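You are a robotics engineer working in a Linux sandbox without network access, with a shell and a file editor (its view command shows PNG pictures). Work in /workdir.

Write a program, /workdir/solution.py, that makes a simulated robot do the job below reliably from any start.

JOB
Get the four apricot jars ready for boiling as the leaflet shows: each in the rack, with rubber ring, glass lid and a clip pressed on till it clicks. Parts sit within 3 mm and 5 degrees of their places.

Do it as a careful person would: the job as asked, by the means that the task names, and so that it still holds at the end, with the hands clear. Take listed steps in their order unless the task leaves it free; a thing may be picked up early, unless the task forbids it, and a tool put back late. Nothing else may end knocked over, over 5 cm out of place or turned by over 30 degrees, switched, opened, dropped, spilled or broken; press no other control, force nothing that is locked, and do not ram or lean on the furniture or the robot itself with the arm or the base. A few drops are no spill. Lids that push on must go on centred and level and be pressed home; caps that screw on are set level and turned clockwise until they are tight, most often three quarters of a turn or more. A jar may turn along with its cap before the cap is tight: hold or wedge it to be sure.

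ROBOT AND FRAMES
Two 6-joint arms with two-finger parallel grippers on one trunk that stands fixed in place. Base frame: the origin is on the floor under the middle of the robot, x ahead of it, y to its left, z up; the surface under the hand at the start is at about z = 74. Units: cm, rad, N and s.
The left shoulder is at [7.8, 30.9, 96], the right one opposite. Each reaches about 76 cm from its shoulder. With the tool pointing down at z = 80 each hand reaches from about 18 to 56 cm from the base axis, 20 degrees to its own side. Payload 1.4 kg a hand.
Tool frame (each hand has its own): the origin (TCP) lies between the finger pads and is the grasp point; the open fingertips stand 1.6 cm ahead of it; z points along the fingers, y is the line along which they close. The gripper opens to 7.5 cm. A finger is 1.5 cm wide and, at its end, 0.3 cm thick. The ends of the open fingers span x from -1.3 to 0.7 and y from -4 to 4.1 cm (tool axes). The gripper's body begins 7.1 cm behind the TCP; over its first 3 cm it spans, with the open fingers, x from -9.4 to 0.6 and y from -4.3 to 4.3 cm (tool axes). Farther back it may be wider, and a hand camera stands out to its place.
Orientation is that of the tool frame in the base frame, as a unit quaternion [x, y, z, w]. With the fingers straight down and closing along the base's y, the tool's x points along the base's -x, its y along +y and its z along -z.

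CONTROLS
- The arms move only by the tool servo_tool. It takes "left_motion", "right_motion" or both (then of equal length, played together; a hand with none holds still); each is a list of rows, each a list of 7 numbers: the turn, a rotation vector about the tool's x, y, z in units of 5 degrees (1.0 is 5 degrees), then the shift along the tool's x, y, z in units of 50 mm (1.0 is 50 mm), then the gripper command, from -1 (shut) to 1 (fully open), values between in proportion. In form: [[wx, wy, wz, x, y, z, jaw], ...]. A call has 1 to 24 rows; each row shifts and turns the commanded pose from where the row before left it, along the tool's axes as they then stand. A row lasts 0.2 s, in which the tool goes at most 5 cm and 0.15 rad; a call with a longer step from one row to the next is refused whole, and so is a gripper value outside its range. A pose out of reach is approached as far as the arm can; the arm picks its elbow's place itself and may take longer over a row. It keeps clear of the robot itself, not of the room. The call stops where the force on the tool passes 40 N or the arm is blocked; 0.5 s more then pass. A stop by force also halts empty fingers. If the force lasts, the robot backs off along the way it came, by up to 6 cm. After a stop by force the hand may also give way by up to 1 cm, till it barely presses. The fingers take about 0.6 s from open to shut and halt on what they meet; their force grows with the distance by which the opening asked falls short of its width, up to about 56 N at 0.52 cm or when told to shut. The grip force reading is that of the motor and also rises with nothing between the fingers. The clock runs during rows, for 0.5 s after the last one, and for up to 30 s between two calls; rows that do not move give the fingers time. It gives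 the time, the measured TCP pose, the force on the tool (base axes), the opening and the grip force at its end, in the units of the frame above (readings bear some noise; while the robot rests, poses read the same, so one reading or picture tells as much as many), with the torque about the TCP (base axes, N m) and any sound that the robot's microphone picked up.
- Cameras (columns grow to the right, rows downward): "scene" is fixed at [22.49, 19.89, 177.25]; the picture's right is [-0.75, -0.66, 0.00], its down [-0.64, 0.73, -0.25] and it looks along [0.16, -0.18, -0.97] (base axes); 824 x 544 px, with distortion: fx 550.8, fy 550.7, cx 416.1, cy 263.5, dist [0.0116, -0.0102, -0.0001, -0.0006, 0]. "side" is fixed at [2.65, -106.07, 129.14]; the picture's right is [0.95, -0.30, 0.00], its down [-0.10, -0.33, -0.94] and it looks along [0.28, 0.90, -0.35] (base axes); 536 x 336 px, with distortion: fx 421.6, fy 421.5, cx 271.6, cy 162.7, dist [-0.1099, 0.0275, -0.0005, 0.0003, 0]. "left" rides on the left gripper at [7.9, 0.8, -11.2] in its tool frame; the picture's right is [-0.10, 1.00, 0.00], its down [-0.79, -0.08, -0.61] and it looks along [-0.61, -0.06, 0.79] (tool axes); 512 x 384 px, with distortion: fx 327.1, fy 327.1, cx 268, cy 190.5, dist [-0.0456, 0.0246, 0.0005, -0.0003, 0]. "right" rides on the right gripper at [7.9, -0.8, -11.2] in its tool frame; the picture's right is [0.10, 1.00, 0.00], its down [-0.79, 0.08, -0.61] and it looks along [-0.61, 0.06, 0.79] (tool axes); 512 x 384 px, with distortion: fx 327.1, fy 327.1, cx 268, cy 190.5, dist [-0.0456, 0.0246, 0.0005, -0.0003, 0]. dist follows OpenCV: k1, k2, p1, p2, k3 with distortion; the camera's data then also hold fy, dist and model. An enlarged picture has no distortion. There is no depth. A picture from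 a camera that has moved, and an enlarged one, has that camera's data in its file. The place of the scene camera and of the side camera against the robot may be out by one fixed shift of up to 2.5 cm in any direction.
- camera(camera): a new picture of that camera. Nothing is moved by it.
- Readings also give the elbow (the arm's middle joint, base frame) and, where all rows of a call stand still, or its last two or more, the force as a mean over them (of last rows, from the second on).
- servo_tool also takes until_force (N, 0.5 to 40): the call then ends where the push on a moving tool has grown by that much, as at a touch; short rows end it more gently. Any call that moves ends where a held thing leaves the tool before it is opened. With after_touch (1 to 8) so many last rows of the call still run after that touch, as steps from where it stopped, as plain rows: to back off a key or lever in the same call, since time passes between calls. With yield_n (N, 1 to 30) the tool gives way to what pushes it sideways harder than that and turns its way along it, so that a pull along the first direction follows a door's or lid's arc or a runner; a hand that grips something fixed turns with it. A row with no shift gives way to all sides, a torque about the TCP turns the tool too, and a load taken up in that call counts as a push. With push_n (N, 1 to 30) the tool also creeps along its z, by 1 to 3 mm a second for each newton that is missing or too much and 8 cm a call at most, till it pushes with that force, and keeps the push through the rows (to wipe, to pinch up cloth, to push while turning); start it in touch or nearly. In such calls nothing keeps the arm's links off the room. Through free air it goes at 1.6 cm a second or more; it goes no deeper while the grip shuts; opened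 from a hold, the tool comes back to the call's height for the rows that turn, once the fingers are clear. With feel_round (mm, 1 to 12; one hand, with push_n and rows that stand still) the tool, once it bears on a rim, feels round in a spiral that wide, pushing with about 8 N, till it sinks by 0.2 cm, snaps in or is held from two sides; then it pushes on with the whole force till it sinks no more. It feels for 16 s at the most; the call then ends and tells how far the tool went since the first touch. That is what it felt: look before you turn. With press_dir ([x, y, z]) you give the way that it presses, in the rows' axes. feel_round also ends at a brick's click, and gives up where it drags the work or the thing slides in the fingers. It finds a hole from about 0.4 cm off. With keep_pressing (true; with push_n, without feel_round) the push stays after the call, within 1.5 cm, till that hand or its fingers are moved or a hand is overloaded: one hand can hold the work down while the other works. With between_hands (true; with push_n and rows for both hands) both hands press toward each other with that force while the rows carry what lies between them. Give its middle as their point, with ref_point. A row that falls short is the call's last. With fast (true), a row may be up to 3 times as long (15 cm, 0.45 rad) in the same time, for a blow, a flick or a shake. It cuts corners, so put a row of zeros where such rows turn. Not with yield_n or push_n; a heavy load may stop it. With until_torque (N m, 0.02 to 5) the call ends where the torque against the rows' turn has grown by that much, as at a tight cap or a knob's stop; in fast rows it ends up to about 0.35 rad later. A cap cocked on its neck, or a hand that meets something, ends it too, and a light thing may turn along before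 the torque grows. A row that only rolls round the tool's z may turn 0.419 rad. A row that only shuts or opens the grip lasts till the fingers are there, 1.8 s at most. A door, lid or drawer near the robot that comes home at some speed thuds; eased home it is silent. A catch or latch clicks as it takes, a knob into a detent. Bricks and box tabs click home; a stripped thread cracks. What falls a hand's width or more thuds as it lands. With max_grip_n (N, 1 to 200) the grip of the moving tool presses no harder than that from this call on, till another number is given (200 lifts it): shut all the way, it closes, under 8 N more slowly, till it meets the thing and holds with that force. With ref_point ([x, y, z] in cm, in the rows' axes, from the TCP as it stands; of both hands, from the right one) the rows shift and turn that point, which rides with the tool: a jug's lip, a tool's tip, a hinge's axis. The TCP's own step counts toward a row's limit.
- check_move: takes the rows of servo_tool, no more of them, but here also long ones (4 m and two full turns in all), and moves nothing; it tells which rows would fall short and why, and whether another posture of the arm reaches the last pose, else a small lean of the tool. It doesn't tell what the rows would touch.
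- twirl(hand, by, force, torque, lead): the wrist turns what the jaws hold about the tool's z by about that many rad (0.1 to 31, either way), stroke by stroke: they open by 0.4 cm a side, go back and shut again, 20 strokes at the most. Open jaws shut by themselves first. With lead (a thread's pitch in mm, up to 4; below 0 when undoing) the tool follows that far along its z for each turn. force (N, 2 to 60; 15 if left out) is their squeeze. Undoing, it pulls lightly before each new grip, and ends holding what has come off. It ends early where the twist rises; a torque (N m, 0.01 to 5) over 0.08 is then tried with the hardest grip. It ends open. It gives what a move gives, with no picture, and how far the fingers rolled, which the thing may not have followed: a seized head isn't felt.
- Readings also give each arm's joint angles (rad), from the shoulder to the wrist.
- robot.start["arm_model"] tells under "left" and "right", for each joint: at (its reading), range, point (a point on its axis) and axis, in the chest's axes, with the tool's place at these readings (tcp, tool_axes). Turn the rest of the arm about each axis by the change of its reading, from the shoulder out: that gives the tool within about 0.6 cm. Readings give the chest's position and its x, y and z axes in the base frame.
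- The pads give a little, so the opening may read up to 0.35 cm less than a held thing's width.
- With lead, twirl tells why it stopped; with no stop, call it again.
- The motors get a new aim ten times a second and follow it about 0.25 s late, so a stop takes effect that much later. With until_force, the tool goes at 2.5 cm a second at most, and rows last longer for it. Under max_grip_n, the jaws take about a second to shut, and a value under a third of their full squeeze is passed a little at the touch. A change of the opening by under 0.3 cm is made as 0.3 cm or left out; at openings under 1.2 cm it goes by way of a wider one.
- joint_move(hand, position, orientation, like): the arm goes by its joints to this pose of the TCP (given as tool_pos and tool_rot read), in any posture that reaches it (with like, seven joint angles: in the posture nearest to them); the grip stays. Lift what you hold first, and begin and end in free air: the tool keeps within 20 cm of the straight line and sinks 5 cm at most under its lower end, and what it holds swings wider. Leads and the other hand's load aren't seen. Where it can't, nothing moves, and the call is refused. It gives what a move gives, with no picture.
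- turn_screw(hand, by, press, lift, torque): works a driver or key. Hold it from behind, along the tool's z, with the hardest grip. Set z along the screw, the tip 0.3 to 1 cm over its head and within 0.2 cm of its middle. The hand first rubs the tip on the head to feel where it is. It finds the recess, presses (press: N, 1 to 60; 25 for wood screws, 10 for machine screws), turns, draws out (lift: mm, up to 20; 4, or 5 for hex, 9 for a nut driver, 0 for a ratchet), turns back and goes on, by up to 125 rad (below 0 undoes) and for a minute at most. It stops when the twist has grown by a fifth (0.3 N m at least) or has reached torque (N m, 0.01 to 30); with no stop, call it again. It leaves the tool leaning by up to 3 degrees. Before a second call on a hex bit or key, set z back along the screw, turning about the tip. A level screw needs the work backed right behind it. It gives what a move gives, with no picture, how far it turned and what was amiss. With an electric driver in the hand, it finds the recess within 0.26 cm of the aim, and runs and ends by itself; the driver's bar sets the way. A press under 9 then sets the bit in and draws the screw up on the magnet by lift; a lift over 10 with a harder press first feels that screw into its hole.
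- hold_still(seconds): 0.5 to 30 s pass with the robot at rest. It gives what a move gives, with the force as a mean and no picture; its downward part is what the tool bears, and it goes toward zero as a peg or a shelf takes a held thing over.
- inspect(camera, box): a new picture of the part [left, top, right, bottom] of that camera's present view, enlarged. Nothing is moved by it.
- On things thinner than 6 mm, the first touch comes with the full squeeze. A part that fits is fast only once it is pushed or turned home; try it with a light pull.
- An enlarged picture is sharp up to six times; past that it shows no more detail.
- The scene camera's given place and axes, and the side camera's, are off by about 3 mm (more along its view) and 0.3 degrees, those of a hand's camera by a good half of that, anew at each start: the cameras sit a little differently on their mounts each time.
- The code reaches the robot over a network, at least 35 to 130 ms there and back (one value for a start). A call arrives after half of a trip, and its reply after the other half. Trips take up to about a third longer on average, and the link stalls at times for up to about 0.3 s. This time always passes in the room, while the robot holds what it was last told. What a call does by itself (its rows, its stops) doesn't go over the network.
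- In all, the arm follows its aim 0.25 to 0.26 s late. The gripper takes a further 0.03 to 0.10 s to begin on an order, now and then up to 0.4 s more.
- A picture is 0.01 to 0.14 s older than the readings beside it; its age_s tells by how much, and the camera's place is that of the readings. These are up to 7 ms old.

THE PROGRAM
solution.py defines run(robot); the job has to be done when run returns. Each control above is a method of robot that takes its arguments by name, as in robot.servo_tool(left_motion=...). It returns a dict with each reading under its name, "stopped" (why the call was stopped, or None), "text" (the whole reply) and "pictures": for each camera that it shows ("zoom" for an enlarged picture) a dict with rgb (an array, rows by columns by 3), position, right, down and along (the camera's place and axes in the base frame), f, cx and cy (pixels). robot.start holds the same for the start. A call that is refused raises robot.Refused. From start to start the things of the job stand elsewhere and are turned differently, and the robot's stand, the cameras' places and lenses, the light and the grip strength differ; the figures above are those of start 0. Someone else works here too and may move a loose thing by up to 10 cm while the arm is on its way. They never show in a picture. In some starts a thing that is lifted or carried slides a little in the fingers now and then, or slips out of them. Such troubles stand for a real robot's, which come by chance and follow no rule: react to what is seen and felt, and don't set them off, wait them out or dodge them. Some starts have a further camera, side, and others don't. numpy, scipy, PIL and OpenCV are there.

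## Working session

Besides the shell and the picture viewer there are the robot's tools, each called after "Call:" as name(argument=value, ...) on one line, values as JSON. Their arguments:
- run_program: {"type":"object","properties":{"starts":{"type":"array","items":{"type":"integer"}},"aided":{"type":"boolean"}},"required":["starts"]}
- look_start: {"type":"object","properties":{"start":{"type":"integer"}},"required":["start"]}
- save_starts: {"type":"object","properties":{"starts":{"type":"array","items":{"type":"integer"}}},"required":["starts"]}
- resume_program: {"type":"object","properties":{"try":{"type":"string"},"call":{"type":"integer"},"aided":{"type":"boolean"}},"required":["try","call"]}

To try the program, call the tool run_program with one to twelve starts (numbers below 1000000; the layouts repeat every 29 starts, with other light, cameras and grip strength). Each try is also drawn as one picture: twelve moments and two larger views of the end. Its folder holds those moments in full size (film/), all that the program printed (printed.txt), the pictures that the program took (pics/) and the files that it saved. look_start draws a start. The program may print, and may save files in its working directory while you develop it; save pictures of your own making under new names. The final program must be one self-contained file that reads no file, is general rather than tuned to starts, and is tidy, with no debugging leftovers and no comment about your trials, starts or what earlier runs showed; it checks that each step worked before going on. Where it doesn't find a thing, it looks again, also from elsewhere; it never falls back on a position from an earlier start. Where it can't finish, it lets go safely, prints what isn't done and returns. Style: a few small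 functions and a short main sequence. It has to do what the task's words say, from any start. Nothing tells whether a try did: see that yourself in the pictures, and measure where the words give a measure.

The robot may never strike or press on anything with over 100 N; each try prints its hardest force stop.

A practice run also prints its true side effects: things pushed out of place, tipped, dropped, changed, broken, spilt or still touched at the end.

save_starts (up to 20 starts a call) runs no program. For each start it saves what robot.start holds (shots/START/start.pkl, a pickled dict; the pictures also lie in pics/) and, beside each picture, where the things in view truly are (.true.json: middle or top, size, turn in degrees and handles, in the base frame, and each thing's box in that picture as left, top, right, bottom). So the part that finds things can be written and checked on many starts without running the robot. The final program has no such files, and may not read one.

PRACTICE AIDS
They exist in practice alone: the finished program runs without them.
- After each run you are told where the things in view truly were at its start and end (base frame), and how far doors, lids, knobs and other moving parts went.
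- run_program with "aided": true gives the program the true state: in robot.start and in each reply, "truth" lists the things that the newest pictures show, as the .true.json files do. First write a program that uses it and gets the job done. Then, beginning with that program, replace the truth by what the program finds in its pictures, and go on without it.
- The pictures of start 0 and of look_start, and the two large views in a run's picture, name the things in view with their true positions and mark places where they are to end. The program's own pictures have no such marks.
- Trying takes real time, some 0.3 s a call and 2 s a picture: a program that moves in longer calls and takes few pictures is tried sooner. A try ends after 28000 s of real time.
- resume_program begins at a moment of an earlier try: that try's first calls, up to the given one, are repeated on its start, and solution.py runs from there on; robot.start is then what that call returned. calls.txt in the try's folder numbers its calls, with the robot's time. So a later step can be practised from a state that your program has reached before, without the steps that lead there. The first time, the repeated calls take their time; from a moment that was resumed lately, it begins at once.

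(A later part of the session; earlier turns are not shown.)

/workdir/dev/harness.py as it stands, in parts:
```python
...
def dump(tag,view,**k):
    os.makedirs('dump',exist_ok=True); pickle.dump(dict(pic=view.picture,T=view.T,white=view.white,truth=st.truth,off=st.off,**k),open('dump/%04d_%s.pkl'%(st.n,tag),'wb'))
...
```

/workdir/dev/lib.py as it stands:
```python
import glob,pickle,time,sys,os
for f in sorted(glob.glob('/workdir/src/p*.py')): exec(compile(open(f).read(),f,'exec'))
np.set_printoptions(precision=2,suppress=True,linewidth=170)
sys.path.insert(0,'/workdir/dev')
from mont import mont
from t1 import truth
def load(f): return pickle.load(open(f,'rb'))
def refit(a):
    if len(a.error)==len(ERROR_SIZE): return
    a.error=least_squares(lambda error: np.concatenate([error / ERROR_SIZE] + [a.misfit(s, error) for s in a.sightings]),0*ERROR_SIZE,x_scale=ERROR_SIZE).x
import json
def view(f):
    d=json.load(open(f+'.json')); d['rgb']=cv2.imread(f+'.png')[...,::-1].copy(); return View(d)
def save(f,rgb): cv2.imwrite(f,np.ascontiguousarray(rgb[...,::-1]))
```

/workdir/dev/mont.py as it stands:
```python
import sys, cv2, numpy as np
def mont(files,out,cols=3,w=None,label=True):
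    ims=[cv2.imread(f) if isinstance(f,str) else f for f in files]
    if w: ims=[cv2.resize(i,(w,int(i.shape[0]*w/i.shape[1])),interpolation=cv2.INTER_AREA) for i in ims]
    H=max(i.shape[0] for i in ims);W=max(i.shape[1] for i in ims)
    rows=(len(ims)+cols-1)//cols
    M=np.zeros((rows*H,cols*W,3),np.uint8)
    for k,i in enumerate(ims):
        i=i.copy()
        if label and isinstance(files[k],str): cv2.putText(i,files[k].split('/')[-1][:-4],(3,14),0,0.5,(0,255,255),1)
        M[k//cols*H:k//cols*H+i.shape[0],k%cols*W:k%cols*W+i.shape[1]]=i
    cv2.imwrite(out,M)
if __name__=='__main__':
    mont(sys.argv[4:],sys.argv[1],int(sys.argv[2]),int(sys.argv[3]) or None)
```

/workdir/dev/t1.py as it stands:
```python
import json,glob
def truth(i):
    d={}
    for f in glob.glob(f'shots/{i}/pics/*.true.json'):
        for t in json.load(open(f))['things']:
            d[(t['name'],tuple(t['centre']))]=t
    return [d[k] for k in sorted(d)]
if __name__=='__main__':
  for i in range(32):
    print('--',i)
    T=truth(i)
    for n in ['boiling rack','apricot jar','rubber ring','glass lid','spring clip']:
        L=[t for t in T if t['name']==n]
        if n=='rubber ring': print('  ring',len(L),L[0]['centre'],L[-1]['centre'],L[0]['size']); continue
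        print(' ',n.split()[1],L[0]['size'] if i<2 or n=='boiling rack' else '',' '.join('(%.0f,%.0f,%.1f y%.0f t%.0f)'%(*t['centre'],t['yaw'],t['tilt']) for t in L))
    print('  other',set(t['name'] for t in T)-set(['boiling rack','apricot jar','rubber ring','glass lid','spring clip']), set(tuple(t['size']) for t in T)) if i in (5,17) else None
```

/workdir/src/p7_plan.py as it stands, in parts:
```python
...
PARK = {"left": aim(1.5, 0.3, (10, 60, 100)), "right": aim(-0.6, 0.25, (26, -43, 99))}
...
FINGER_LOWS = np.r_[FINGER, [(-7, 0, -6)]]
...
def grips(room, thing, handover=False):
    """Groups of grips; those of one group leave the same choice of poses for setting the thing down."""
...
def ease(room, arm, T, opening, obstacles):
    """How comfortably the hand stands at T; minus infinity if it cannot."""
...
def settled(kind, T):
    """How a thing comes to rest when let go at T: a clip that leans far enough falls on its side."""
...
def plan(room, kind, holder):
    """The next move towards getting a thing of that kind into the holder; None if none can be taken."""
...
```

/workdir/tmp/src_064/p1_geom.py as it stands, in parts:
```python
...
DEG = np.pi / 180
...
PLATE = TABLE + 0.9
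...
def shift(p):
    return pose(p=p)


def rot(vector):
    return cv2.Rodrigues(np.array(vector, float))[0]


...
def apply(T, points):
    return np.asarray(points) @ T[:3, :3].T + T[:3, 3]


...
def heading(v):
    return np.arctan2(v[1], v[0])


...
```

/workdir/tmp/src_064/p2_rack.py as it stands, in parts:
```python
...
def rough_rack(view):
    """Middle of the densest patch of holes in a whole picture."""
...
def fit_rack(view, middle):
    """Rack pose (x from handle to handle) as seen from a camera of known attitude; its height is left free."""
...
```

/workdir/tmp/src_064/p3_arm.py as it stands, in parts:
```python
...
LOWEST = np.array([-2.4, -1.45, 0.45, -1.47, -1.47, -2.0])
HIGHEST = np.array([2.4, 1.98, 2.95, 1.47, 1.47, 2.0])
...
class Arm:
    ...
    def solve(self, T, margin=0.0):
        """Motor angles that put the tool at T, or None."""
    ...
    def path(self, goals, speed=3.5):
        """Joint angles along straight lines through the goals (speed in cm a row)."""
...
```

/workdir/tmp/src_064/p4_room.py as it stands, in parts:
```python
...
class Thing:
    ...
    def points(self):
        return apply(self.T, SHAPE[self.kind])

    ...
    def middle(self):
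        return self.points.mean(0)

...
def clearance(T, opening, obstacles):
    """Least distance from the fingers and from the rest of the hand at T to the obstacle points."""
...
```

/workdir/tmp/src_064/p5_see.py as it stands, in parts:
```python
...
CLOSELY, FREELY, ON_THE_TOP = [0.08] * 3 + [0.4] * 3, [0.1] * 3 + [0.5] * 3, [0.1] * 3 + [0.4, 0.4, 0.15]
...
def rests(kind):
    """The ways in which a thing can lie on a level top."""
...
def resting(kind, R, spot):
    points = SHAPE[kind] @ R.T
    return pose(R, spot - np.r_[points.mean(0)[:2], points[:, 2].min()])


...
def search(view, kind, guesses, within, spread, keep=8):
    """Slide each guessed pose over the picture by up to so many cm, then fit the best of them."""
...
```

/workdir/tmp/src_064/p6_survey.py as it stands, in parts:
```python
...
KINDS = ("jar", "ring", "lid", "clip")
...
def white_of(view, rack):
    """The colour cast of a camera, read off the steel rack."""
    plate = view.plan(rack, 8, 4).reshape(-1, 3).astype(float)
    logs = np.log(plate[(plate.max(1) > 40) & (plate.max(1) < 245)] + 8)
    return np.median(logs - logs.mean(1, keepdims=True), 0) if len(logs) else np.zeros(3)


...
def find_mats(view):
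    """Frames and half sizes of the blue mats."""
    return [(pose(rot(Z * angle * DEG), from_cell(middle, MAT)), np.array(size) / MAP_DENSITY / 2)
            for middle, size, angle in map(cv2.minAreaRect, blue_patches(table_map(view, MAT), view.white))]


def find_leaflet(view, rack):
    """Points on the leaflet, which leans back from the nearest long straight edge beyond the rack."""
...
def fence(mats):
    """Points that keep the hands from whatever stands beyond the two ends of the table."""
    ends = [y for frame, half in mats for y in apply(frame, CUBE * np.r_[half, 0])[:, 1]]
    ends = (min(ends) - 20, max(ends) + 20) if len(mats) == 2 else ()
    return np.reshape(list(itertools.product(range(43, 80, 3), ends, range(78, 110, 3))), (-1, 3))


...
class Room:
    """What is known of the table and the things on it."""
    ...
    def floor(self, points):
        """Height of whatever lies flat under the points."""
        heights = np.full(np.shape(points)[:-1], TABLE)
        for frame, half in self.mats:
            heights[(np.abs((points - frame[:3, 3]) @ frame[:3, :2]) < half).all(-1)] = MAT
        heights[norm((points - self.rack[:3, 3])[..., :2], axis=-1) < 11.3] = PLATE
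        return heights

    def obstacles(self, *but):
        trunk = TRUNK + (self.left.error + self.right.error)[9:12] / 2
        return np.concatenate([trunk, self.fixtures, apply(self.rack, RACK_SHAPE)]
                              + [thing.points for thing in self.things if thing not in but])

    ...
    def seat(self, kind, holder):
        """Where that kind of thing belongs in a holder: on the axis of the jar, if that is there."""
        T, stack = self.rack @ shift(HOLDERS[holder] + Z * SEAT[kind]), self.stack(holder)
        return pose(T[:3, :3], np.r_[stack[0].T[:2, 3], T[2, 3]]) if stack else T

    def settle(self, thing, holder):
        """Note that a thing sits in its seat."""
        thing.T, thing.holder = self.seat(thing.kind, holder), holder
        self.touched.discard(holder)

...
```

Call:
run_program(starts=[1026,1027,1028,1029,1030])

```text
start 1026: the program ran to its end; ended at 1201 s after 802 calls; force stops 0; side effects: none; picture: runs/068_start1026/film.png
truly, at the start (base frame, cm): boiling rack middle [51.2, 9.5, 76.4], turned -96.0 degrees; apricot jar middle [32.4, 29.8, 79.0], turned -167.0 degrees; rubber ring middle [33.4, 38.5, 75.9], turned -90.0 degrees; glass lid middle [29.9, -7.2, 75.1], turned 102.0 degrees; apricot jar middle [41.3, 28.7, 79.0], turned -90.0 degrees; rubber ring middle [41.2, 38.5, 75.9], turned -90.0 degrees; glass lid middle [41.6, -10.5, 75.4], turned -90.0 degrees; apricot jar middle [49.1, 28.8, 79.0], turned -90.0 degrees; rubber ring middle [49.0, 38.6, 75.9], turned -90.0 degrees; glass lid middle [49.4, -10.5, 75.4], turned -90.0 degrees; apricot jar middle [65.3, 34.5, 78.2], turned -174.0 degrees; rubber ring middle [56.8, 38.7, 75.9], turned -90.0 degrees; glass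 lid middle [63.4, -10.2, 75.0], turned -64.0 degrees; spring clip middle [33.6, -30.9, 74.8], turned 79.0 degrees; spring clip middle [38.5, -19.3, 75.6], turned 140.0 degrees; spring clip middle [63.2, -21.2, 75.4], turned 117.0 degrees
truly, at the end (base frame, cm): boiling rack middle [51.2, 9.5, 76.4], turned -96.0 degrees; apricot jar middle [56.9, 14.0, 79.1], turned 162.0 degrees; rubber ring middle [46.7, 15.1, 82.5], turned -128.0 degrees; glass lid middle [56.9, 14.0, 83.3], turned 169.0 degrees; apricot jar middle [45.7, 5.1, 79.1], turned -132.0 degrees; rubber ring middle [56.9, 14.0, 82.5], turned -126.0 degrees; glass lid middle [55.9, 4.0, 83.3], turned -65.0 degrees; apricot jar middle [55.8, 4.0, 79.1], turned -112.0 degrees; rubber ring middle [45.7, 5.2, 82.5], turned -144.0 degrees; glass lid middle [45.6, 5.2, 83.3], turned -81.0 degrees; apricot jar middle [46.7, 15.1, 79.1], turned 159.0 degrees; rubber ring middle [55.7, 4.0, 82.5], turned -126.0 degrees; glass lid middle [46.6, 15.1, 83.3], turned -11.0 degrees; spring clip middle [45.7, 5.1, 83.2], turned -96.0 degrees; spring clip middle [55.8, 4.0, 83.2], turned -95.0 degrees; spring clip middle [63.5, -21.0, 75.5], turned 112.0 degrees
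the fingers missed a clip
the right hand met something on its way down
no clip can be taken
no clip can be taken
no clip can be taken
no clip can be taken
no clip can be taken
no clip can be taken
no clip can be taken
a clip is not where it was seen
no clip can be taken
no clip can be taken
no clip can be taken
no clip can be taken
Not done: clip in holder 4

start 1027: the program ran to its end; ended at 1070 s after 736 calls; force stops 0; side effects: none; picture: runs/068_start1027/film.png
truly, at the start (base frame, cm): boiling rack middle [53.2, 4.3, 76.4], turned -88.0 degrees; apricot jar middle [33.8, 23.7, 79.0], turned -90.0 degrees; rubber ring middle [33.8, 33.5, 75.9], turned -90.0 degrees; glass lid middle [29.7, -13.3, 75.2], turned 55.0 degrees; apricot jar middle [41.6, 23.7, 79.0], turned -90.0 degrees; rubber ring middle [41.6, 33.5, 75.9], turned -90.0 degrees; glass lid middle [43.5, -17.3, 75.4], turned -179.0 degrees; apricot jar middle [49.4, 23.7, 79.0], turned -90.0 degrees; rubber ring middle [49.4, 33.5, 75.9], turned -90.0 degrees; glass lid middle [53.9, -16.9, 75.4], turned -21.0 degrees; apricot jar middle [63.3, 23.9, 78.6], turned -102.0 degrees; rubber ring middle [57.2, 33.5, 75.9], turned -90.0 degrees; glass lid middle [64.7, -16.5, 74.6], turned -2.0 degrees; spring clip middle [41.6, -40.8, 74.8], turned -107.0 degrees; spring clip middle [44.0, -23.6, 75.6], turned 171.0 degrees; spring clip middle [42.2, -30.5, 75.6], turned -56.0 degrees
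truly, at the end (base frame, cm): boiling rack middle [53.2, 4.3, 76.4], turned -88.0 degrees; apricot jar middle [58.1, 9.6, 79.1], turned -108.0 degrees; rubber ring middle [48.2, 9.1, 82.5], turned -114.0 degrees; glass lid middle [58.2, 9.6, 83.3], turned 162.0 degrees; apricot jar middle [58.5, -0.4, 79.1], turned -105.0 degrees; rubber ring middle [58.5, -0.4, 82.5], turned -130.0 degrees; glass lid middle [58.4, -0.4, 83.3], turned -140.0 degrees; apricot jar middle [48.5, -0.8, 79.1], turned -110.0 degrees; rubber ring middle [58.1, 9.5, 82.5], turned -121.0 degrees; glass lid middle [48.5, -0.7, 83.3], turned -1.0 degrees; apricot jar middle [48.1, 9.2, 79.1], turned -122.0 degrees; rubber ring middle [48.5, -0.7, 82.5], turned -145.0 degrees; glass lid middle [48.1, 9.1, 83.3], turned 32.0 degrees; spring clip middle [48.5, -0.8, 83.2], turned -87.0 degrees; spring clip middle [58.5, -0.4, 83.2], turned -90.0 degrees; spring clip middle [48.1, 9.2, 83.2], turned -87.0 degrees
All four jars are ready for boiling.

start 1028: the program ran to its end; ended at 1273 s after 867 calls; force stops 0; side effects: none; picture: runs/068_start1028/film.png
truly, at the start (base frame, cm): boiling rack middle [50.5, 4.8, 76.4], turned 91.0 degrees; apricot jar middle [31.4, 23.7, 79.0], turned 105.0 degrees; rubber ring middle [33.8, 33.5, 75.9], turned -90.0 degrees; glass lid middle [33.8, -15.5, 75.4], turned -90.0 degrees; apricot jar middle [41.6, 23.7, 79.0], turned -90.0 degrees; rubber ring middle [41.6, 33.5, 75.9], turned -90.0 degrees; glass lid middle [41.6, -15.5, 75.4], turned -90.0 degrees; apricot jar middle [49.4, 23.7, 79.0], turned -90.0 degrees; rubber ring middle [49.4, 33.5, 75.9], turned -90.0 degrees; glass lid middle [49.4, -15.5,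 75.4], turned -90.0 degrees; apricot jar middle [63.5, 24.1, 78.6], turned -107.0 degrees; rubber ring middle [57.2, 33.5, 75.9], turned -90.0 degrees; glass lid middle [62.8, -17.5, 75.1], turned 114.0 degrees; spring clip middle [28.1, -26.7, 75.6], turned -83.0 degrees; spring clip middle [33.8, -36.0, 74.8], turned -28.0 degrees; spring clip middle [43.9, -30.7, 75.6], turned -19.0 degrees
truly, at the end (base frame, cm): boiling rack middle [50.5, 4.8, 76.4], turned 91.0 degrees; apricot jar middle [45.6, -0.4, 79.1], turned 73.0 degrees; rubber ring middle [45.4, 9.6, 82.5], turned -120.0 degrees; glass lid middle [55.4, 9.9, 83.3], turned -59.0 degrees; apricot jar middle [55.4, 9.9, 79.1], turned -103.0 degrees; rubber ring middle [55.7, 0.0, 82.5], turned -125.0 degrees; glass lid middle [55.7, 0.0, 83.3], turned -67.0 degrees; apricot jar middle [55.7, 0.0, 79.1], turned -72.0 degrees; rubber ring middle [55.4, 9.9, 82.5], turned -114.0 degrees; glass lid middle [45.5, -0.4, 83.3], turned -82.0 degrees; apricot jar middle [45.3, 9.6, 79.1], turned -133.0 degrees; rubber ring middle [45.7, -0.4, 82.5], turned -142.0 degrees; glass lid middle [45.2, 9.6, 83.3], turned 149.0 degrees; spring clip middle [45.6, -0.4, 83.2], turned 92.0 degrees; spring clip middle [45.3, 9.6, 83.2], turned -89.0 degrees; spring clip middle [55.4, 9.9, 83.2], turned -88.0 degrees
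the left hand cannot reach [56.4 -1.4 82.2]
the right hand met something on its way down
the right hand met something on its way down
All four jars are ready for boiling.

start 1029: the program ran to its end; ended at 1028 s after 669 calls; force stops 0; side effects: none; picture: runs/068_start1029/film.png
truly, at the start (base frame, cm): boiling rack middle [46.7, 19.5, 76.4], turned -89.0 degrees; apricot jar middle [27.9, 40.5, 79.0], turned -97.0 degrees; rubber ring middle [29.1, 50.3, 75.9], turned -97.0 degrees; glass lid middle [25.6, 1.8, 75.2], turned 131.0 degrees; apricot jar middle [35.6, 39.6, 79.0], turned -97.0 degrees; rubber ring middle [36.8, 49.3, 75.9], turned -97.0 degrees; glass lid middle [37.0, 2.0, 75.4], turned -90.0 degrees; apricot jar middle [43.4, 38.6, 79.0], turned -97.0 degrees; rubber ring middle [44.6, 48.4, 75.9], turned -97.0 degrees; glass lid middle [45.1, -3.4, 75.4], turned -89.0 degrees; apricot jar middle [54.3, 38.3, 79.0], turned -9.0 degrees; rubber ring middle [52.3, 47.4, 75.9], turned -97.0 degrees; glass lid middle [52.8, -0.2, 75.4], turned -89.0 degrees; spring clip middle [27.4, -15.5, 75.6], turned -120.0 degrees; spring clip middle [34.8, -16.2, 75.5], turned -122.0 degrees; spring clip middle [47.9, -14.1, 75.6], turned 116.0 degrees
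truly, at the end (base frame, cm): boiling rack middle [46.7, 19.5, 76.4], turned -89.0 degrees; apricot jar middle [41.6, 24.3, 79.1], turned -130.0 degrees; rubber ring middle [41.5, 24.3, 82.5], turned -116.0 degrees; glass lid middle [41.5, 24.3, 83.3], turned 131.0 degrees; apricot jar middle [51.7, 24.4, 79.1], turned -118.0 degrees; rubber ring middle [41.7, 14.3, 82.5], turned -117.0 degrees; glass lid middle [51.7, 14.5, 83.3], turned -80.0 degrees; apricot jar middle [51.7, 14.4, 79.1], turned -124.0 degrees; rubber ring middle [51.7, 24.4, 82.5], turned -112.0 degrees; glass lid middle [41.7, 14.3, 83.3], turned -66.0 degrees; apricot jar middle [41.7, 14.3, 79.1], turned -49.0 degrees; rubber ring middle [51.7, 14.4, 82.5], turned -125.0 degrees; glass lid middle [51.8, 24.3, 83.3], turned -71.0 degrees; spring clip middle [41.6, 24.3, 83.2], turned -90.0 degrees; spring clip middle [51.7, 14.4, 83.2], turned -90.0 degrees; spring clip middle [41.7, 14.3, 83.2], turned -89.0 degrees
All four jars are ready for boiling.

start 1030: the program ran to its end; ended at 1262 s after 856 calls; force stops 0; side effects: none; picture: runs/068_start1030/film.png
truly, at the start (base frame, cm): boiling rack middle [51.8, 5.5, 76.4], turned 1.0 degrees; apricot jar middle [37.2, 24.4, 79.0], turned -93.0 degrees; rubber ring middle [37.7, 34.2, 75.9], turned -93.0 degrees; glass lid middle [37.5, -12.7, 75.4], turned -2.0 degrees; apricot jar middle [45.0, 24.0, 79.0], turned -93.0 degrees; rubber ring middle [45.5, 33.8, 75.9], turned -93.0 degrees; glass lid middle [46.2, -13.6, 75.4], turned 94.0 degrees; apricot jar middle [52.8, 23.6, 79.0], turned -93.0 degrees; rubber ring middle [53.3, 33.3, 75.9], turned -93.0 degrees; glass lid middle [54.4, -15.5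, 75.4], turned -90.0 degrees; apricot jar middle [66.1, 22.9, 78.7], turned 37.0 degrees; rubber ring middle [61.1, 32.9, 75.9], turned -93.0 degrees; glass lid middle [67.8, -11.9, 75.0], turned -122.0 degrees; spring clip middle [35.9, -22.9, 75.6], turned -134.0 degrees; spring clip middle [43.8, -28.6, 75.6], turned -53.0 degrees; spring clip middle [51.0, -25.4, 75.6], turned 92.0 degrees
truly, at the end (base frame, cm): boiling rack middle [51.8, 5.5, 76.4], turned 1.0 degrees; apricot jar middle [56.8, 10.5, 79.1], turned -104.0 degrees; rubber ring middle [46.7, 10.4, 82.5], turned -121.0 degrees; glass lid middle [56.8, 10.4, 83.3], turned 33.0 degrees; apricot jar middle [47.0, 0.4, 79.1], turned -120.0 degrees; rubber ring middle [56.7, 10.5, 82.5], turned -125.0 degrees; glass lid middle [57.0, 0.6, 83.3], turned 106.0 degrees; apricot jar middle [57.0, 0.6, 79.1], turned -120.0 degrees; rubber ring middle [56.9, 0.6, 82.5], turned -116.0 degrees; glass lid middle [47.0, 0.5, 83.3], turned -68.0 degrees; apricot jar middle [46.7, 10.4, 79.1], turned 8.0 degrees; rubber ring middle [47.1, 0.4, 82.5], turned -151.0 degrees; glass lid middle [46.7, 10.4, 83.3], turned -90.0 degrees; spring clip middle [57.0, 0.6, 83.2], turned -179.0 degrees; spring clip middle [46.7, 10.4, 83.2], turned -179.0 degrees; spring clip middle [47.0, 0.4, 83.2], turned -178.0 degrees
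the seat for a clip is not where it was
the seat for a clip is not where it was
a clip is not where it was seen
All four jars are ready for boiling.
```

```bash
cd /workdir; ls runs/068_start1026 runs/068_start1026/film; ls runs/068_start1026/pics | grep png | tail -90 | tr '\n' ' '; cat dev/dry.py; ls shots | tr '\n' ' '
```

```text
runs/068_start1026:
calls.txt
film
film.png
pics
printed.txt
solution.py

runs/068_start1026/film:
00_0s.png
01_47s.png
02_108s.png
03_218s.png
04_336s.png
05_518s.png
06_709s.png
07_800s.png
08_988s.png
09_1092s.png
10_1172s.png
11_1201s.png
521_zoom.png 528_zoom.png 541_zoom.png 542_zoom.png 546_zoom.png 547_zoom.png 567_zoom.png 570_zoom.png 585_scene.png 586_zoom.png 587_zoom.png 588_zoom.png 589_zoom.png 595_zoom.png 600_zoom.png 614_scene.png 615_zoom.png 616_zoom.png 617_zoom.png 618_zoom.png 624_zoom.png 631_zoom.png 639_zoom.png 643_zoom.png 648_zoom.png 654_zoom.png 665_zoom.png 666_zoom.png 669_zoom.png 670_zoom.png 692_zoom.png 697_zoom.png 706_zoom.png 718_zoom.png 722_zoom.png 729_zoom.png 731_zoom.png 737_zoom.png 740_zoom.png 751_zoom.png 752_zoom.png 756_zoom.png 757_zoom.png 777_scene.png 778_zoom.png 779_zoom.png 782_scene.png 783_zoom.png 784_zoom.png 787_scene.png 788_zoom.png 789_zoom.png 792_scene.png 793_zoom.png 794_zoom.png 797_scene.png 798_zoom.png 799_zoom.png 802_scene.png 803_zoom.png 804_zoom.png 807_scene.png 808_zoom.png 809_zoom.png 810_zoom.png 811_zoom.png 812_zoom.png 813_zoom.png 814_zoom.png 815_zoom.png 819_right.png 820_zoom.png 826_zoom.png 827_zoom.png 833_scene.png 834_zoom.png 835_zoom.png 836_zoom.png 839_scene.png 840_zoom.png 841_zoom.png 844_scene.png 845_zoom.png 846_zoom.png 849_scene.png 850_zoom.png 851_zoom.png 854_scene.png 855_zoom.png 856_zoom.png # ideal-arm dry run of the whole job
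import lib, builtins
from lib import *
G=lib.__dict__
out=[]
def P(*a): out.append(' '.join(str(x) for x in a))
def lean_of(T): return 'yaw %.0f lean %.0f'%(wrap(heading(T[:3,1])-np.pi/2)/DEG,np.arccos(-T[2,2])/DEG)
class Rob: pass
def make(i,seed=0):
    rng=np.random.default_rng(100*seed+i)
    rb=Rob(); rb.start=load(f'shots/{i}/start.pkl'); r=Room(rb); T=truth(i)
    f='/workdir/tmp/fix%d.pkl'%i
    rk=[t for t in T if 'rack' in t['name']][0]; r.rack=pose(rot(Z*rk['yaw']*DEG),(*rk['centre'][:2],PLATE))
    if not os.path.exists(f):
        w=View(rb.start['pictures']['scene']); jr=[t for t in json.load(open(f'shots/{i}/pics/000_scene.true.json'))['things'] if t['name'].split()[-1] in ('ring','lid')]
        fit_=least_squares(lambda x:(View(w.picture,shift(x)@w.given).project(np.array([t['centre'] for t in jr]))-np.array([np.reshape(t['box'],(2,2)).mean(0) for t in jr])).ravel(),np.zeros(3))
        w.T=shift(fit_.x)@w.given; w.white=white_of(w,r.rack)
        pickle.dump((find_mats(w),find_leaflet(w,r.rack)),open(f,'wb'))
    r.mats,r.leaflet=load(f)
    fix={6:(65.5,2,-2),14:(63.7,-9,-5),23:(59.7,0,-2),24:(57.7,1,0)}.get(i)
    if fix: r.leaflet=apply(pose(rot(Z*fix[2]*DEG),(fix[0],r.rack[1,3]+fix[1],TABLE)),[(0.45*z,y,z) for z in np.arange(0,30,1.8) for y in np.arange(-22,23,1.8)])
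    r.fixtures=np.r_[r.leaflet,fence(r.mats)]
    for t in T:
        k=t['name'].split()[-1]
        if k=='rack': continue
        R=rot(Z*t['yaw']*DEG)
        if k=='clip': R=rot(Z*np.pi*rng.integers(2))@R@rot(X*t['tilt']*DEG)
        elif t['tilt']>45: R=R@rot(X*t['tilt']*DEG*rng.choice([-1,1]))
        elif t['tilt']>3:
            c=np.array(t['centre']); m=min(r.mats,key=lambda m:norm(m[0][:3,3]-c)); q=(c-m[0][:3,3])@m[0][:3,:2]; ax=np.argmax(np.abs(q)-m[1]); o=m[0][:3,ax]*np.sign(q[ax]); R=rot(np.cross(Z,o)*t['tilt']*DEG)
        r.things.append(Thing(k,resting(k,R,np.r_[t['centre'][:2],t['foot_top_z'][0]]),1.0))
    while r.missing('clip'):
        c=r.loose('clip')[0].middle+np.r_[rng.uniform(-5,25),rng.uniform(-10,10),0]; c[2]=r.floor(c)
        th=Thing('clip',resting('clip',rot(Z*rng.uniform(0,7))@rot(X*np.pi/2),c),1.0)
        if cKDTree(r.obstacles()).query(th.points)[0].min()>3 and c[0]<60 and c[1]>-38 and np.ptp(r.floor(th.points))==0: r.things.append(th)
    if os.environ.get('FAR'):
        k,x=os.environ['FAR'].split(); th=max(r.loose(k),key=lambda t:t.middle[0]); th.T=shift(X*(float(x)-th.middle[0]))@th.T
        th.T=resting(k,np.eye(3),np.r_[th.middle[:2],r.floor(th.middle)])
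    r.pegs=[t.points for t in r.loose('ring')]
    for a in (r.left,r.right): a.u=a.solve(PARK[a.side]); a.unsure=False
    return r
N=collections.Counter()
def follow(s,path,**k):
    N['rows']+=len(path); N['calls']+=1+len(path)//24
    if len(path): s.u=np.array(path[-1])
    return False
def jaws(s,w,force=200,rows=1): N['calls']+=1; s.asked=w; s.width=w if w else getattr(s,"want",0)
Arm.follow=follow; Arm.jaws=jaws; Arm.resync=lambda s: None; Arm.send=lambda s,*a,**k: False
_th=G['take_hold']
def take_hold(room,arm,thing,grip): arm.want=np.mean(grip.widths); _th(room,arm,thing,grip)
G['take_hold']=take_hold
def locate(arm,kind,T,*a,**k):
    N['calls']+=1; v=View(arm.wide.picture,arm.T@arm.mount); s=v.inside(v.project(Thing(kind,T).points)).mean()
    if s<0.7 and kind!='jar' or s<0.3: P('   poor view',sys._getframe(1).f_code.co_name,kind,'%.2f'%s)
    return Thing(kind,T,1.0)
G['locate']=locate; G['check_load']=lambda arm: N.update(['calls']); G['press']=lambda arm: setattr(arm,'snapped',True)
G['sight_rack']=lambda room,arm,*a,**k: (arm.T@arm.mount,None); Room.survey=lambda s: None
_pl=G['plan']
def plan(room,k,h):
    m=_pl(room,k,h); N['moves']+=1
    if V and m: P(k,h,m.arm.side,m.thing.middle.round(0),'t%.0f'%(m.thing.tilt/DEG),lean_of(m.thing.T@m.grip.T),'r%.1f'%m.rating,*(() if m.goal is None else ('to',m.goal[:3,3].round(0),lean_of(m.goal@m.grip.T))))
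    return m
G['plan']=plan
_ph=G['plan_meeting']
def plan_meeting(room,g):
    T=_ph(room,g)
    if V: P('    HO',T[:3,3].round(0),lean_of(T),'take',lean_of(T@room.right.load.T@g.T),'%.2f'%np.arccos(-g.T[2,2]))
    return T
G['plan_meeting']=plan_meeting
V=os.environ.get('V')
def job(i,seed=0):
    N.clear(); r=make(i,seed); t0=time.time()
    while open_steps(r) and N['moves']<40:
        k,h=open_steps(r)[0]; n=len(open_steps(r))
        try: advance(r,k,h)
        except Trouble as e:
            import traceback; tb=[f.name for f in traceback.extract_tb(sys.exc_info()[2])][2:]
            P('  !',k,h,e,'/'.join(tb),[t.middle.round(0) for t in r.loose(k)] if 'taken' in str(e) else '')
            for o in (r.scene,r.left,r.right): o.robot=None
            pickle.dump(r,open('/workdir/tmp/fail%d_%s.pkl'%(i,k),'wb'))
            th=r.left.load or r.right.load
            if th: r.things.append(th)
            else: th=r.loose(k)[0]
            r.settle(th,h)
            for a in (r.left,r.right): a.u=a.solve(PARK[a.side]); a.load=None
    builtins.print('--',i,dict(N),'%.0fs'%(time.time()-t0),*['\n'+o for o in out],flush=True); out.clear()
if __name__=='__main__':
    for i in [int(a) for a in sys.argv[1:]]: job(i,int(os.environ.get('SEED',0)))
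0 1 10 11 12 13 14 15 16 17 18 19 2 20 200 201 202 203 204 205 206 207 208 209 21 210 211 212 213 214 215 216 217 218 219 22 220 221 222 223 224 225 226 227 228 229 23 230 231 232 233 234 235 236 237 238 239 24 240 241 242 243 244 245 246 247 248 249 25 250 251 252 253 254 255 256 257 258 259 26 27 28 29 3 30 31 4 5 6 7 8 9 
```

View /workdir/runs/068_start1026/film.png

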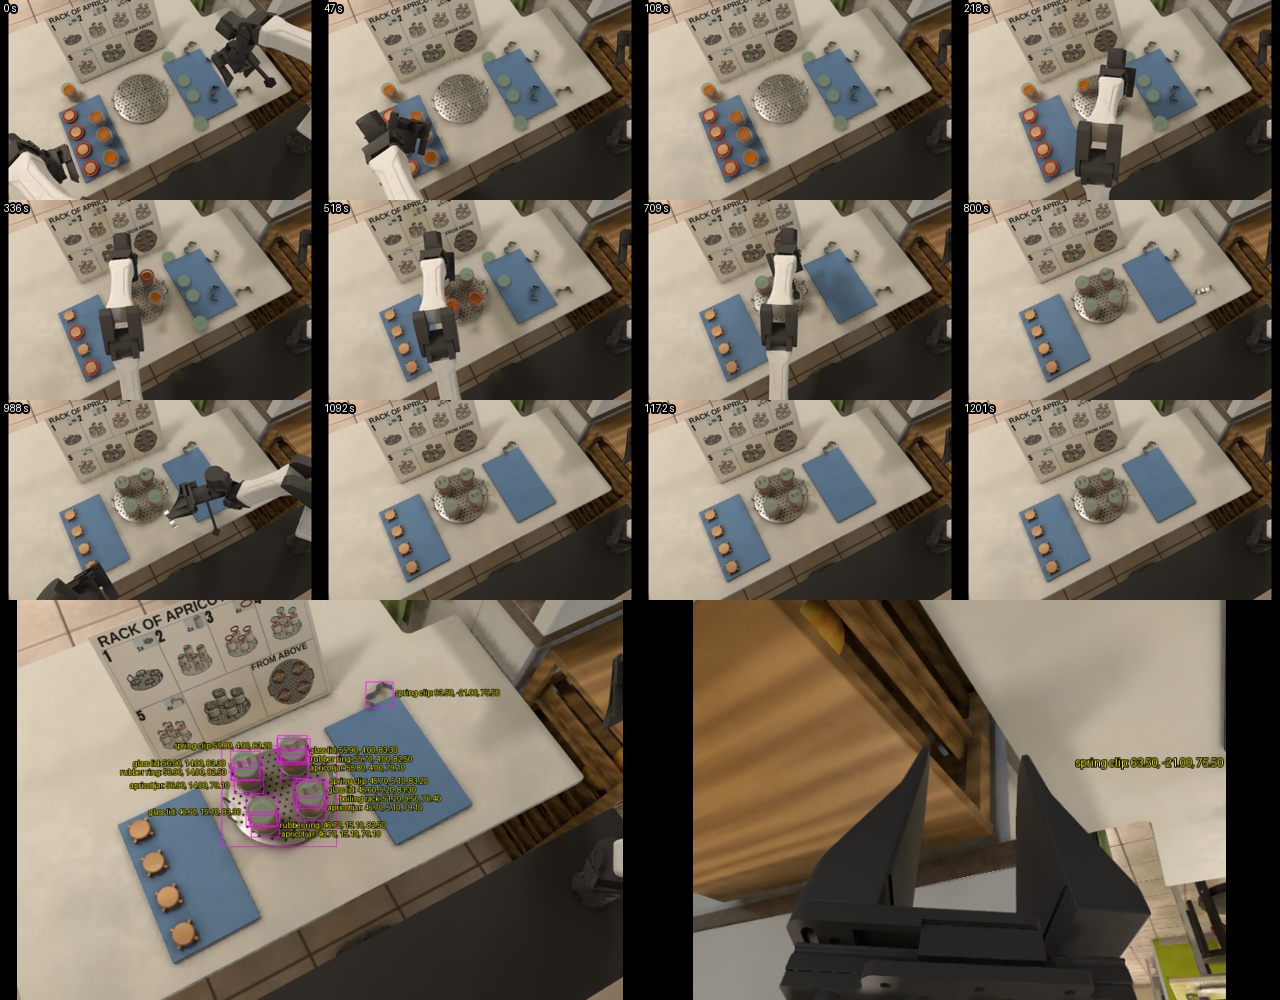

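```bash
cd /workdir; D=runs/068_start1026/pics; dev/py dev/mont.py tmp/m.png 4 400 $(for f in 567 570 587 588 595 600 617 779 784 820 826 827; do echo $D/${f}_zoom.png; done); grep -A14 '"spring clip"' shots/11/pics/000_scene.true.json | tr -d '\n ' | cut -c1-1500; dev/py -c "
from lib import *
for i in (11,):
    for t in truth(i):
        if 'clip' in t['name']: print(t)
"
```

```text
{"time_s":0.0,"things":[{"name":"boilingrack","centre":[51.2,9.5,76.4],"size":[23.9,22.4,4.9],"yaw":-96.0,"tilt":0,"foot_top_z":[74.0,78.9],"box":[279,194,423,321]},{"name":"apricotjar","centre":[32.4,29.8,79.0],"size":[5.8,5.8,8.4],"yaw":-167.0,"tilt":0,"foot_top_z":[74.8,83.2],"box":[279,394,327,441]},{"name":"rubberring","centre":[33.4,38.5,75.9],"size":[5.8,5.8,0.3],"yaw":-90.0,"tilt":0,"foot_top_z":[75.8,76.1],"box":[233,430,273,471]},{"name":"glasslid","centre":[29.9,-7.2,75.1],"size":[5.8,5.8,1.2],"yaw":102.0,"tilt":11,"foot_top_z":[73.8,76.5],"box":[495,282,532,318]},{"name":"apricotjar","centre":[41.3,28.7,79.0],"size":[5.8,5.8,8.4],"yaw":-90.0,"tilt":0,"foot_top_z":[74.8,83.2],"box":[254,339,302,388]},{"name":"rubberring","centre":[41.2,38.5,75.9],"size":[5.8,5.8,0.3],"yaw":-90.0,"tilt":0,"foot_top_z":[75.8,76.1],"box":[207,387,246,426]},{"name":"glasslid","centre":[41.6,-10.5,75.4],"size":[5.8,5.8,1.2],"yaw":-90.0,"tilt":0,"foot_top_z":[74.8,76.0],"box":[469,218,503,252]},{"name":"apricotjar","centre":[49.1,28.8,79.0],"size":[5.8,5.8,8.4],"yaw":-90.0,"tilt":0,"foot_top_z":[74.8,83.2],"box":[228,298,276,347]},{"name":"rubberring","centre":[49.0,38.6,75.9],"size":[5.8,5.8,0.3],"yaw":-90.0,"tilt":0,"foot_top_z":[75.8,76.1],"box":[182,345,221,384]},{"name":"glasslid","centre":[49.4,-10.5,75.4],"size":[5.8,5.8,1.2],"yaw":-90.0,"tilt":0,"foot_top_z":[74.8,76.0],"box":[441,184,475,217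]},{"name":"apricotjar","centre":[65.3,34.5,78.2],"size":[5.8,5.8,8.4],"yaw":-174.0,"tilt
{'name': 'spring clip', 'centre': [33.6, -30.9, 74.8], 'size': [6.7, 1.6, 3.2], 'yaw': 79.0, 'tilt': 90, 'foot_top_z': [74.0, 75.6]}
{'name': 'spring clip', 'centre': [38.5, -19.3, 75.6], 'size': [6.7, 1.6, 3.2], 'yaw': 140.0, 'tilt': 90, 'foot_top_z': [74.8, 76.4]}
{'name': 'spring clip', 'centre': [63.2, -21.2, 75.4], 'size': [6.7, 1.6, 3.2], 'yaw': 117.0, 'tilt': 112, 'foot_top_z': [74.0, 76.7]}
```

View /workdir/tmp/m.png

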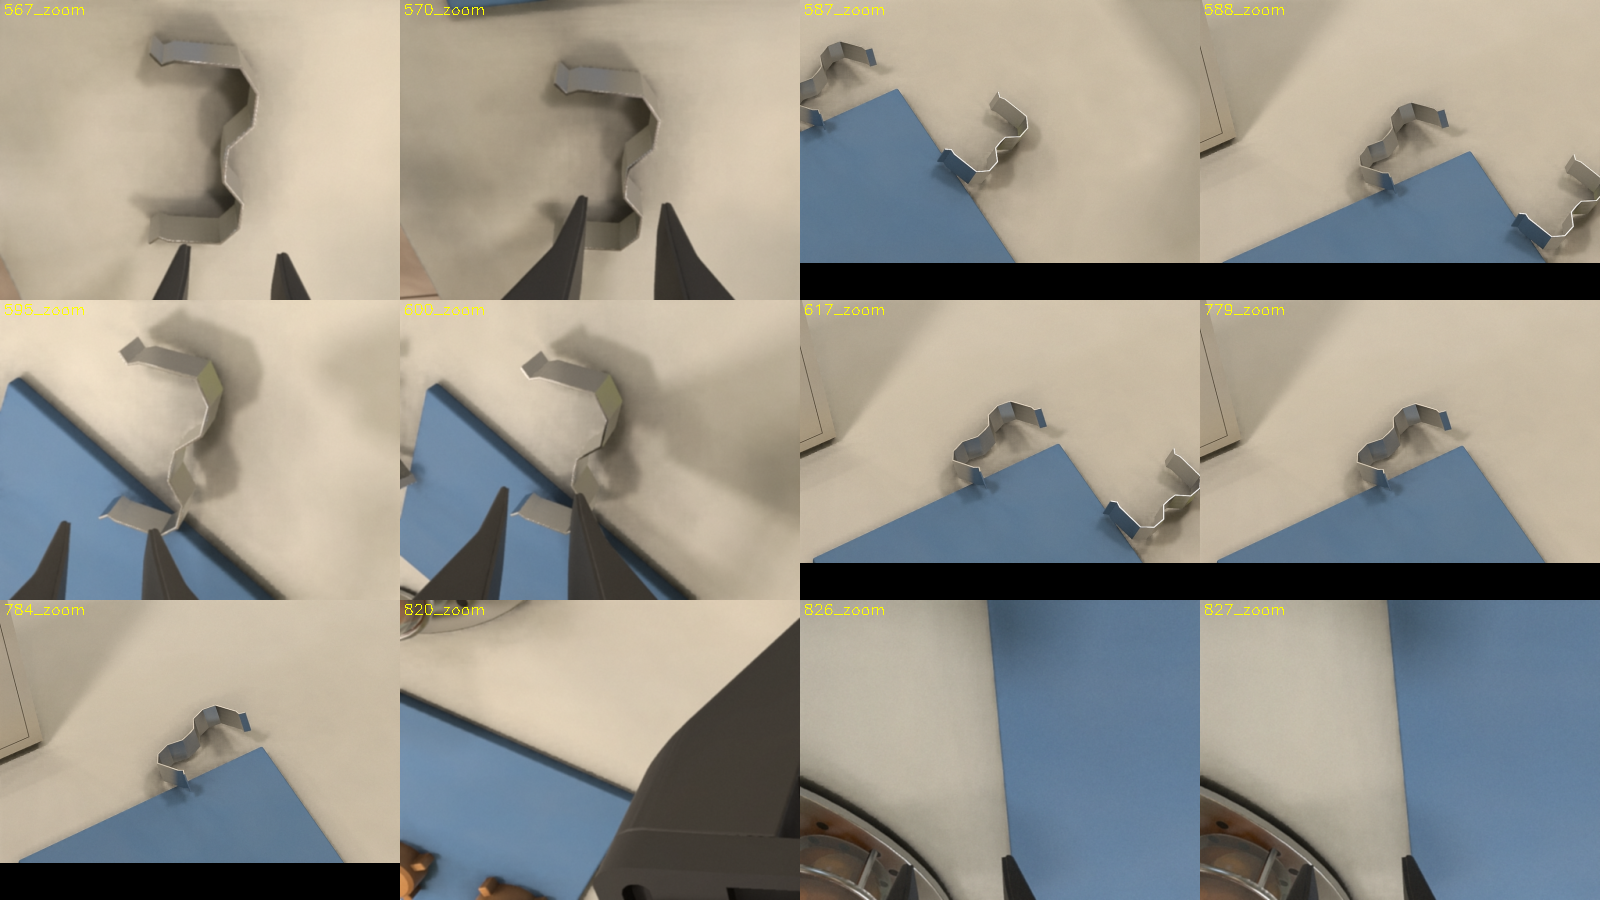

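```bash
cd /workdir; cat > tmp/r26.py <<'E'
import sys; sys.path.insert(0,'/workdir/dev')
from lib import *
D='runs/068_start1026/pics/'
class Rob: pass
rb=Rob(); rb.start=load('shots/11/start.pkl'); r=Room(rb)
import glob
fs=sorted(glob.glob(D+'0[01]*_*.png')); print([f.split('/')[-1] for f in fs][:14])
sc=[f[:-4] for f in fs if 'scene' in f][1:]; zs=[f[:-4] for f in fs if 'zoom' in f]
w=view(sc[0]); mid=rough_rack(w); rack=fit_rack(view(zs[0]),mid)
lift=PLATE-rack[2,3]; white=white_of(w,rack); r.rack=shift(Z*lift)@rack
def V(f):
    v=view(f); v.T=shift(Z*lift)@v.given; v.white=white; return v
w=V(sc[1]); r.mats=find_mats(w); r.fixtures=np.r_[find_leaflet(w,r.rack),fence(r.mats)]
off=np.r_[r.rack[:2,3]-(51.2,9.5),0]; print('off',off,'lift',lift,'leaflet foot',r.fixtures[0],r.fixtures[24]); print(r.mats)
for h in range(4):
    for k in KINDS[:3+(h<3)]:
        t=Thing(k,np.eye(4)); r.things.append(t); r.settle(t,h)
out=[]
for n in (779,784,789,794):
    v=V(D+'%d_zoom'%n); spot=np.array([63.5,-21,74])+off
    th=search(v,'clip',[resting('clip',R,spot) for R in rests('clip')],2.5,ON_THE_TOP)
    print(n,th.score,th.middle-off,th.tilt/DEG,th.foot,th.T[:3,:3].ravel()); out.append(th)
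for a in (r.left,r.right): a.error[9:12]=off; a.u=a.solve(PARK[a.side])
for o in (r.scene,r.left,r.right): o.robot=None
pickle.dump((r,out),open('tmp/r26.pkl','wb'))
th=out[0]; r.things.append(th); arm=r.right; obs=r.obstacles(th)
for ho in (True,False):
    c=collections.Counter()
    for g in sum(grips(r,th,ho),[]):
        T=th.T@g.T; u=arm.solve(T,-9)
        if u is None: c['far']+=1; continue
        if arm.solve(T,0.05) is None: c['lim%d'%np.minimum(u-LOWEST,HIGHEST-u).argmin()]+=1; continue
        tips = apply(T, np.concatenate([(FINGER_LOWS + Y * g.opening / 2) * [1, side, 1] for side in (1, -1)]))
        c['ok' if ease(r,arm,T,g.opening,obs)>-np.inf else 'ease']+=1
        print(ho,u,np.round(clearance(T,g.opening,obs),2),round((tips[:,2]-r.floor(tips)).min(),2),ease(r,arm,T,g.opening,obs))
    print(ho,c)
print(plan(r,'clip',3))
E
dev/py tmp/r26.py 2>&1 | cut -c1-220 | tail -60
```

```text
['000_left.png', '000_right.png', '000_scene.png', '000_side.png', '008_scene.png', '009_zoom.png', '010_scene.png', '011_zoom.png', '012_zoom.png', '013_zoom.png', '014_zoom.png', '015_zoom.png', '016_zoom.png', '017_zo
off [0.32 0.78 0.  ] lift -1.0063505841847444 leaflet foot [ 69.02 -13.22  74.  ] [69.02 29.98 74.  ]
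[(array([[ 0.  , -1.  ,  0.  , 45.5 ],
       [ 1.  ,  0.  ,  0.  , 34.42],
       [ 0.  ,  0.  ,  1.  , 74.8 ],
       [ 0.  ,  0.  ,  0.  ,  1.  ]]), array([ 8.92, 15.5 ])), (array([[  0.  ,  -1.  ,   0.  ,  45.75],
       [  1.  ,   0.  ,   0.  , -15.67],
       [  0.  ,   0.  ,   1.  ,  74.8 ],
       [  0.  ,   0.  ,   0.  ,   1.  ]]), array([10.  , 15.58]))]
779 0.698447297155533 [ 63.83 -20.94  74.99] 117.44352303306047 [ 64.15 -20.16  73.78] [-0.36  0.43  0.83  0.93  0.16  0.32  0.01  0.89 -0.46]
784 0.7154705601906116 [ 63.86 -20.96  74.93] 117.07882003888842 [ 64.18 -20.18  73.72] [-0.36  0.43  0.83  0.93  0.16  0.33  0.01  0.89 -0.46]
789 0.717535538079402 [ 63.88 -20.97  74.9 ] 117.17922383982528 [ 64.2  -20.2   73.69] [-0.36  0.43  0.83  0.93  0.16  0.33  0.01  0.89 -0.46]
794 0.7043056990321594 [ 63.83 -20.93  74.99] 117.20305962632953 [ 64.15 -20.16  73.78] [-0.36  0.43  0.83  0.93  0.16  0.33  0.01  0.89 -0.46]
True Counter({'far': 35})
False [ 0.14  1.2   0.88  0.61 -0.11 -0.2 ] [6.23 5.89] 0.25 4.824652567619508
False Counter({'far': 437, 'lim5': 11, 'lim2': 1, 'ok': 1})
None
```

```bash
cd /workdir; nproc; cat > dev/mc.py <<'E'
import sys; sys.path.insert(0,'/workdir/dev')
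from lib import *
import multiprocessing as mp
def case(a):
    seed,kind=a; rng=np.random.default_rng(seed); r,out=load('/workdir/tmp/r26.pkl'); r.left.other,r.right.other=r.right,r.left
    r.unease=float(os.environ.get('UN',0))
    while True:
        c=np.array([rng.uniform(*eval(os.environ.get('XR','(26,67)'))),rng.uniform(-42,-8),0]); c[2]=r.floor(c)
        roll=rng.choice([90,90,63,117,0,180]) if seed>=0 else 0
        R=rot(Z*rng.uniform(0,7))@rot(X*roll*DEG)
        if roll==90 and rng.random()<0.5: R=rot(rot(Z*rng.uniform(0,7))@X*0.2)@R
        th=Thing('clip',resting('clip',R,c),1.0)
        th.T[2,3]+=(r.floor(th.points)-th.points[:,2]).max()
        if cKDTree(r.obstacles()).query(th.points)[0].min()>2.5: break
    if seed==0: th=out[0]
    r.things.append(th); s='%3d %s tilt %3.0f x-head %4.0f up %s'%(seed,th.middle.round(1),th.tilt/DEG,heading(th.T[:3,0])/DEG,th.T[:3,2].round(1)); t0=time.time()
    for k in range(5):
        m=plan(r,'clip',3)
        if m is None: return 'NONE',k,s,time.time()-t0
        if m.goals is None or norm(m.goal[:3,3]-r.seat('clip',3)[:3,3])<1: return 'ok',k,s,time.time()-t0
        th.T=settled('clip',m.goal)
    return 'LOOP',k,s,time.time()-t0
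if __name__=='__main__':
    res=mp.Pool(os.cpu_count()).map(case,[(i,'clip') for i in range(int(sys.argv[1]))],1)
    for x in res:
        if x[0]!='ok': print(*x[:3])
    print(res[0],collections.Counter(x[:2] for x in res),'max s %.0f'%max(x[3] for x in res))
E
time XR='(54,67)' timeout 500 dev/py dev/mc.py 160
```

```text
2
NONE 0   0 [ 64.2 -20.2  75. ] tilt 117 x-head  111 up [ 0.8  0.3 -0.5]
NONE 0   4 [ 66.3 -24.6  75. ] tilt 180 x-head   32 up [ 0. -0. -1.]
NONE 0  27 [ 63.1 -31.3  75. ] tilt 180 x-head  130 up [ 0.  0. -1.]
NONE 0  42 [ 64.1 -27.1  75.6] tilt  63 x-head  -80 up [-0.9 -0.2  0.5]
NONE 0  63 [61.3 -8.3 75.8] tilt 180 x-head -157 up [-0.  0. -1.]
NONE 0  75 [ 56.8 -36.8  75. ] tilt 180 x-head  -86 up [-0. -0. -1.]
NONE 0  79 [ 66.  -39.6  75. ] tilt 180 x-head   14 up [ 0. -0. -1.]
NONE 0 105 [62.3 -8.3 76.8] tilt   0 x-head -157 up [0. 0. 1.]
NONE 0 119 [ 63.8 -41.2  76. ] tilt   0 x-head -134 up [0. 0. 1.]
NONE 0 122 [ 64.7 -36.   75.2] tilt 117 x-head   84 up [ 0.9 -0.1 -0.5]
NONE 0 123 [ 62.9 -40.2  75. ] tilt 180 x-head   74 up [ 0. -0. -1.]
NONE 0 128 [ 62.6 -25.9  75.8] tilt 180 x-head  162 up [ 0.  0. -1.]
NONE 0 130 [ 59.9 -39.3  76. ] tilt   0 x-head  163 up [0. 0. 1.]
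NONE 0 141 [63.6 -8.1 75. ] tilt 180 x-head   73 up [ 0. -0. -1.]
NONE 0 146 [ 64.4 -29.1  75. ] tilt 180 x-head  136 up [ 0.  0. -1.]
NONE 0 153 [ 66.2 -23.5  76. ] tilt   0 x-head  -16 up [0. 0. 1.]
NONE 0 158 [63.7 -8.5 75.6] tilt 117 x-head  139 up [ 0.6  0.7 -0.5]
('NONE', 0, '  0 [ 64.2 -20.2  75. ] tilt 117 x-head  111 up [ 0.8  0.3 -0.5]', 1.8258814811706543) Counter({('ok', 1): 81, ('ok', 0): 62, ('NONE', 0): 17}) max s 2
real	0m16.280s
user	0m29.717s
sys	0m0.198s
```

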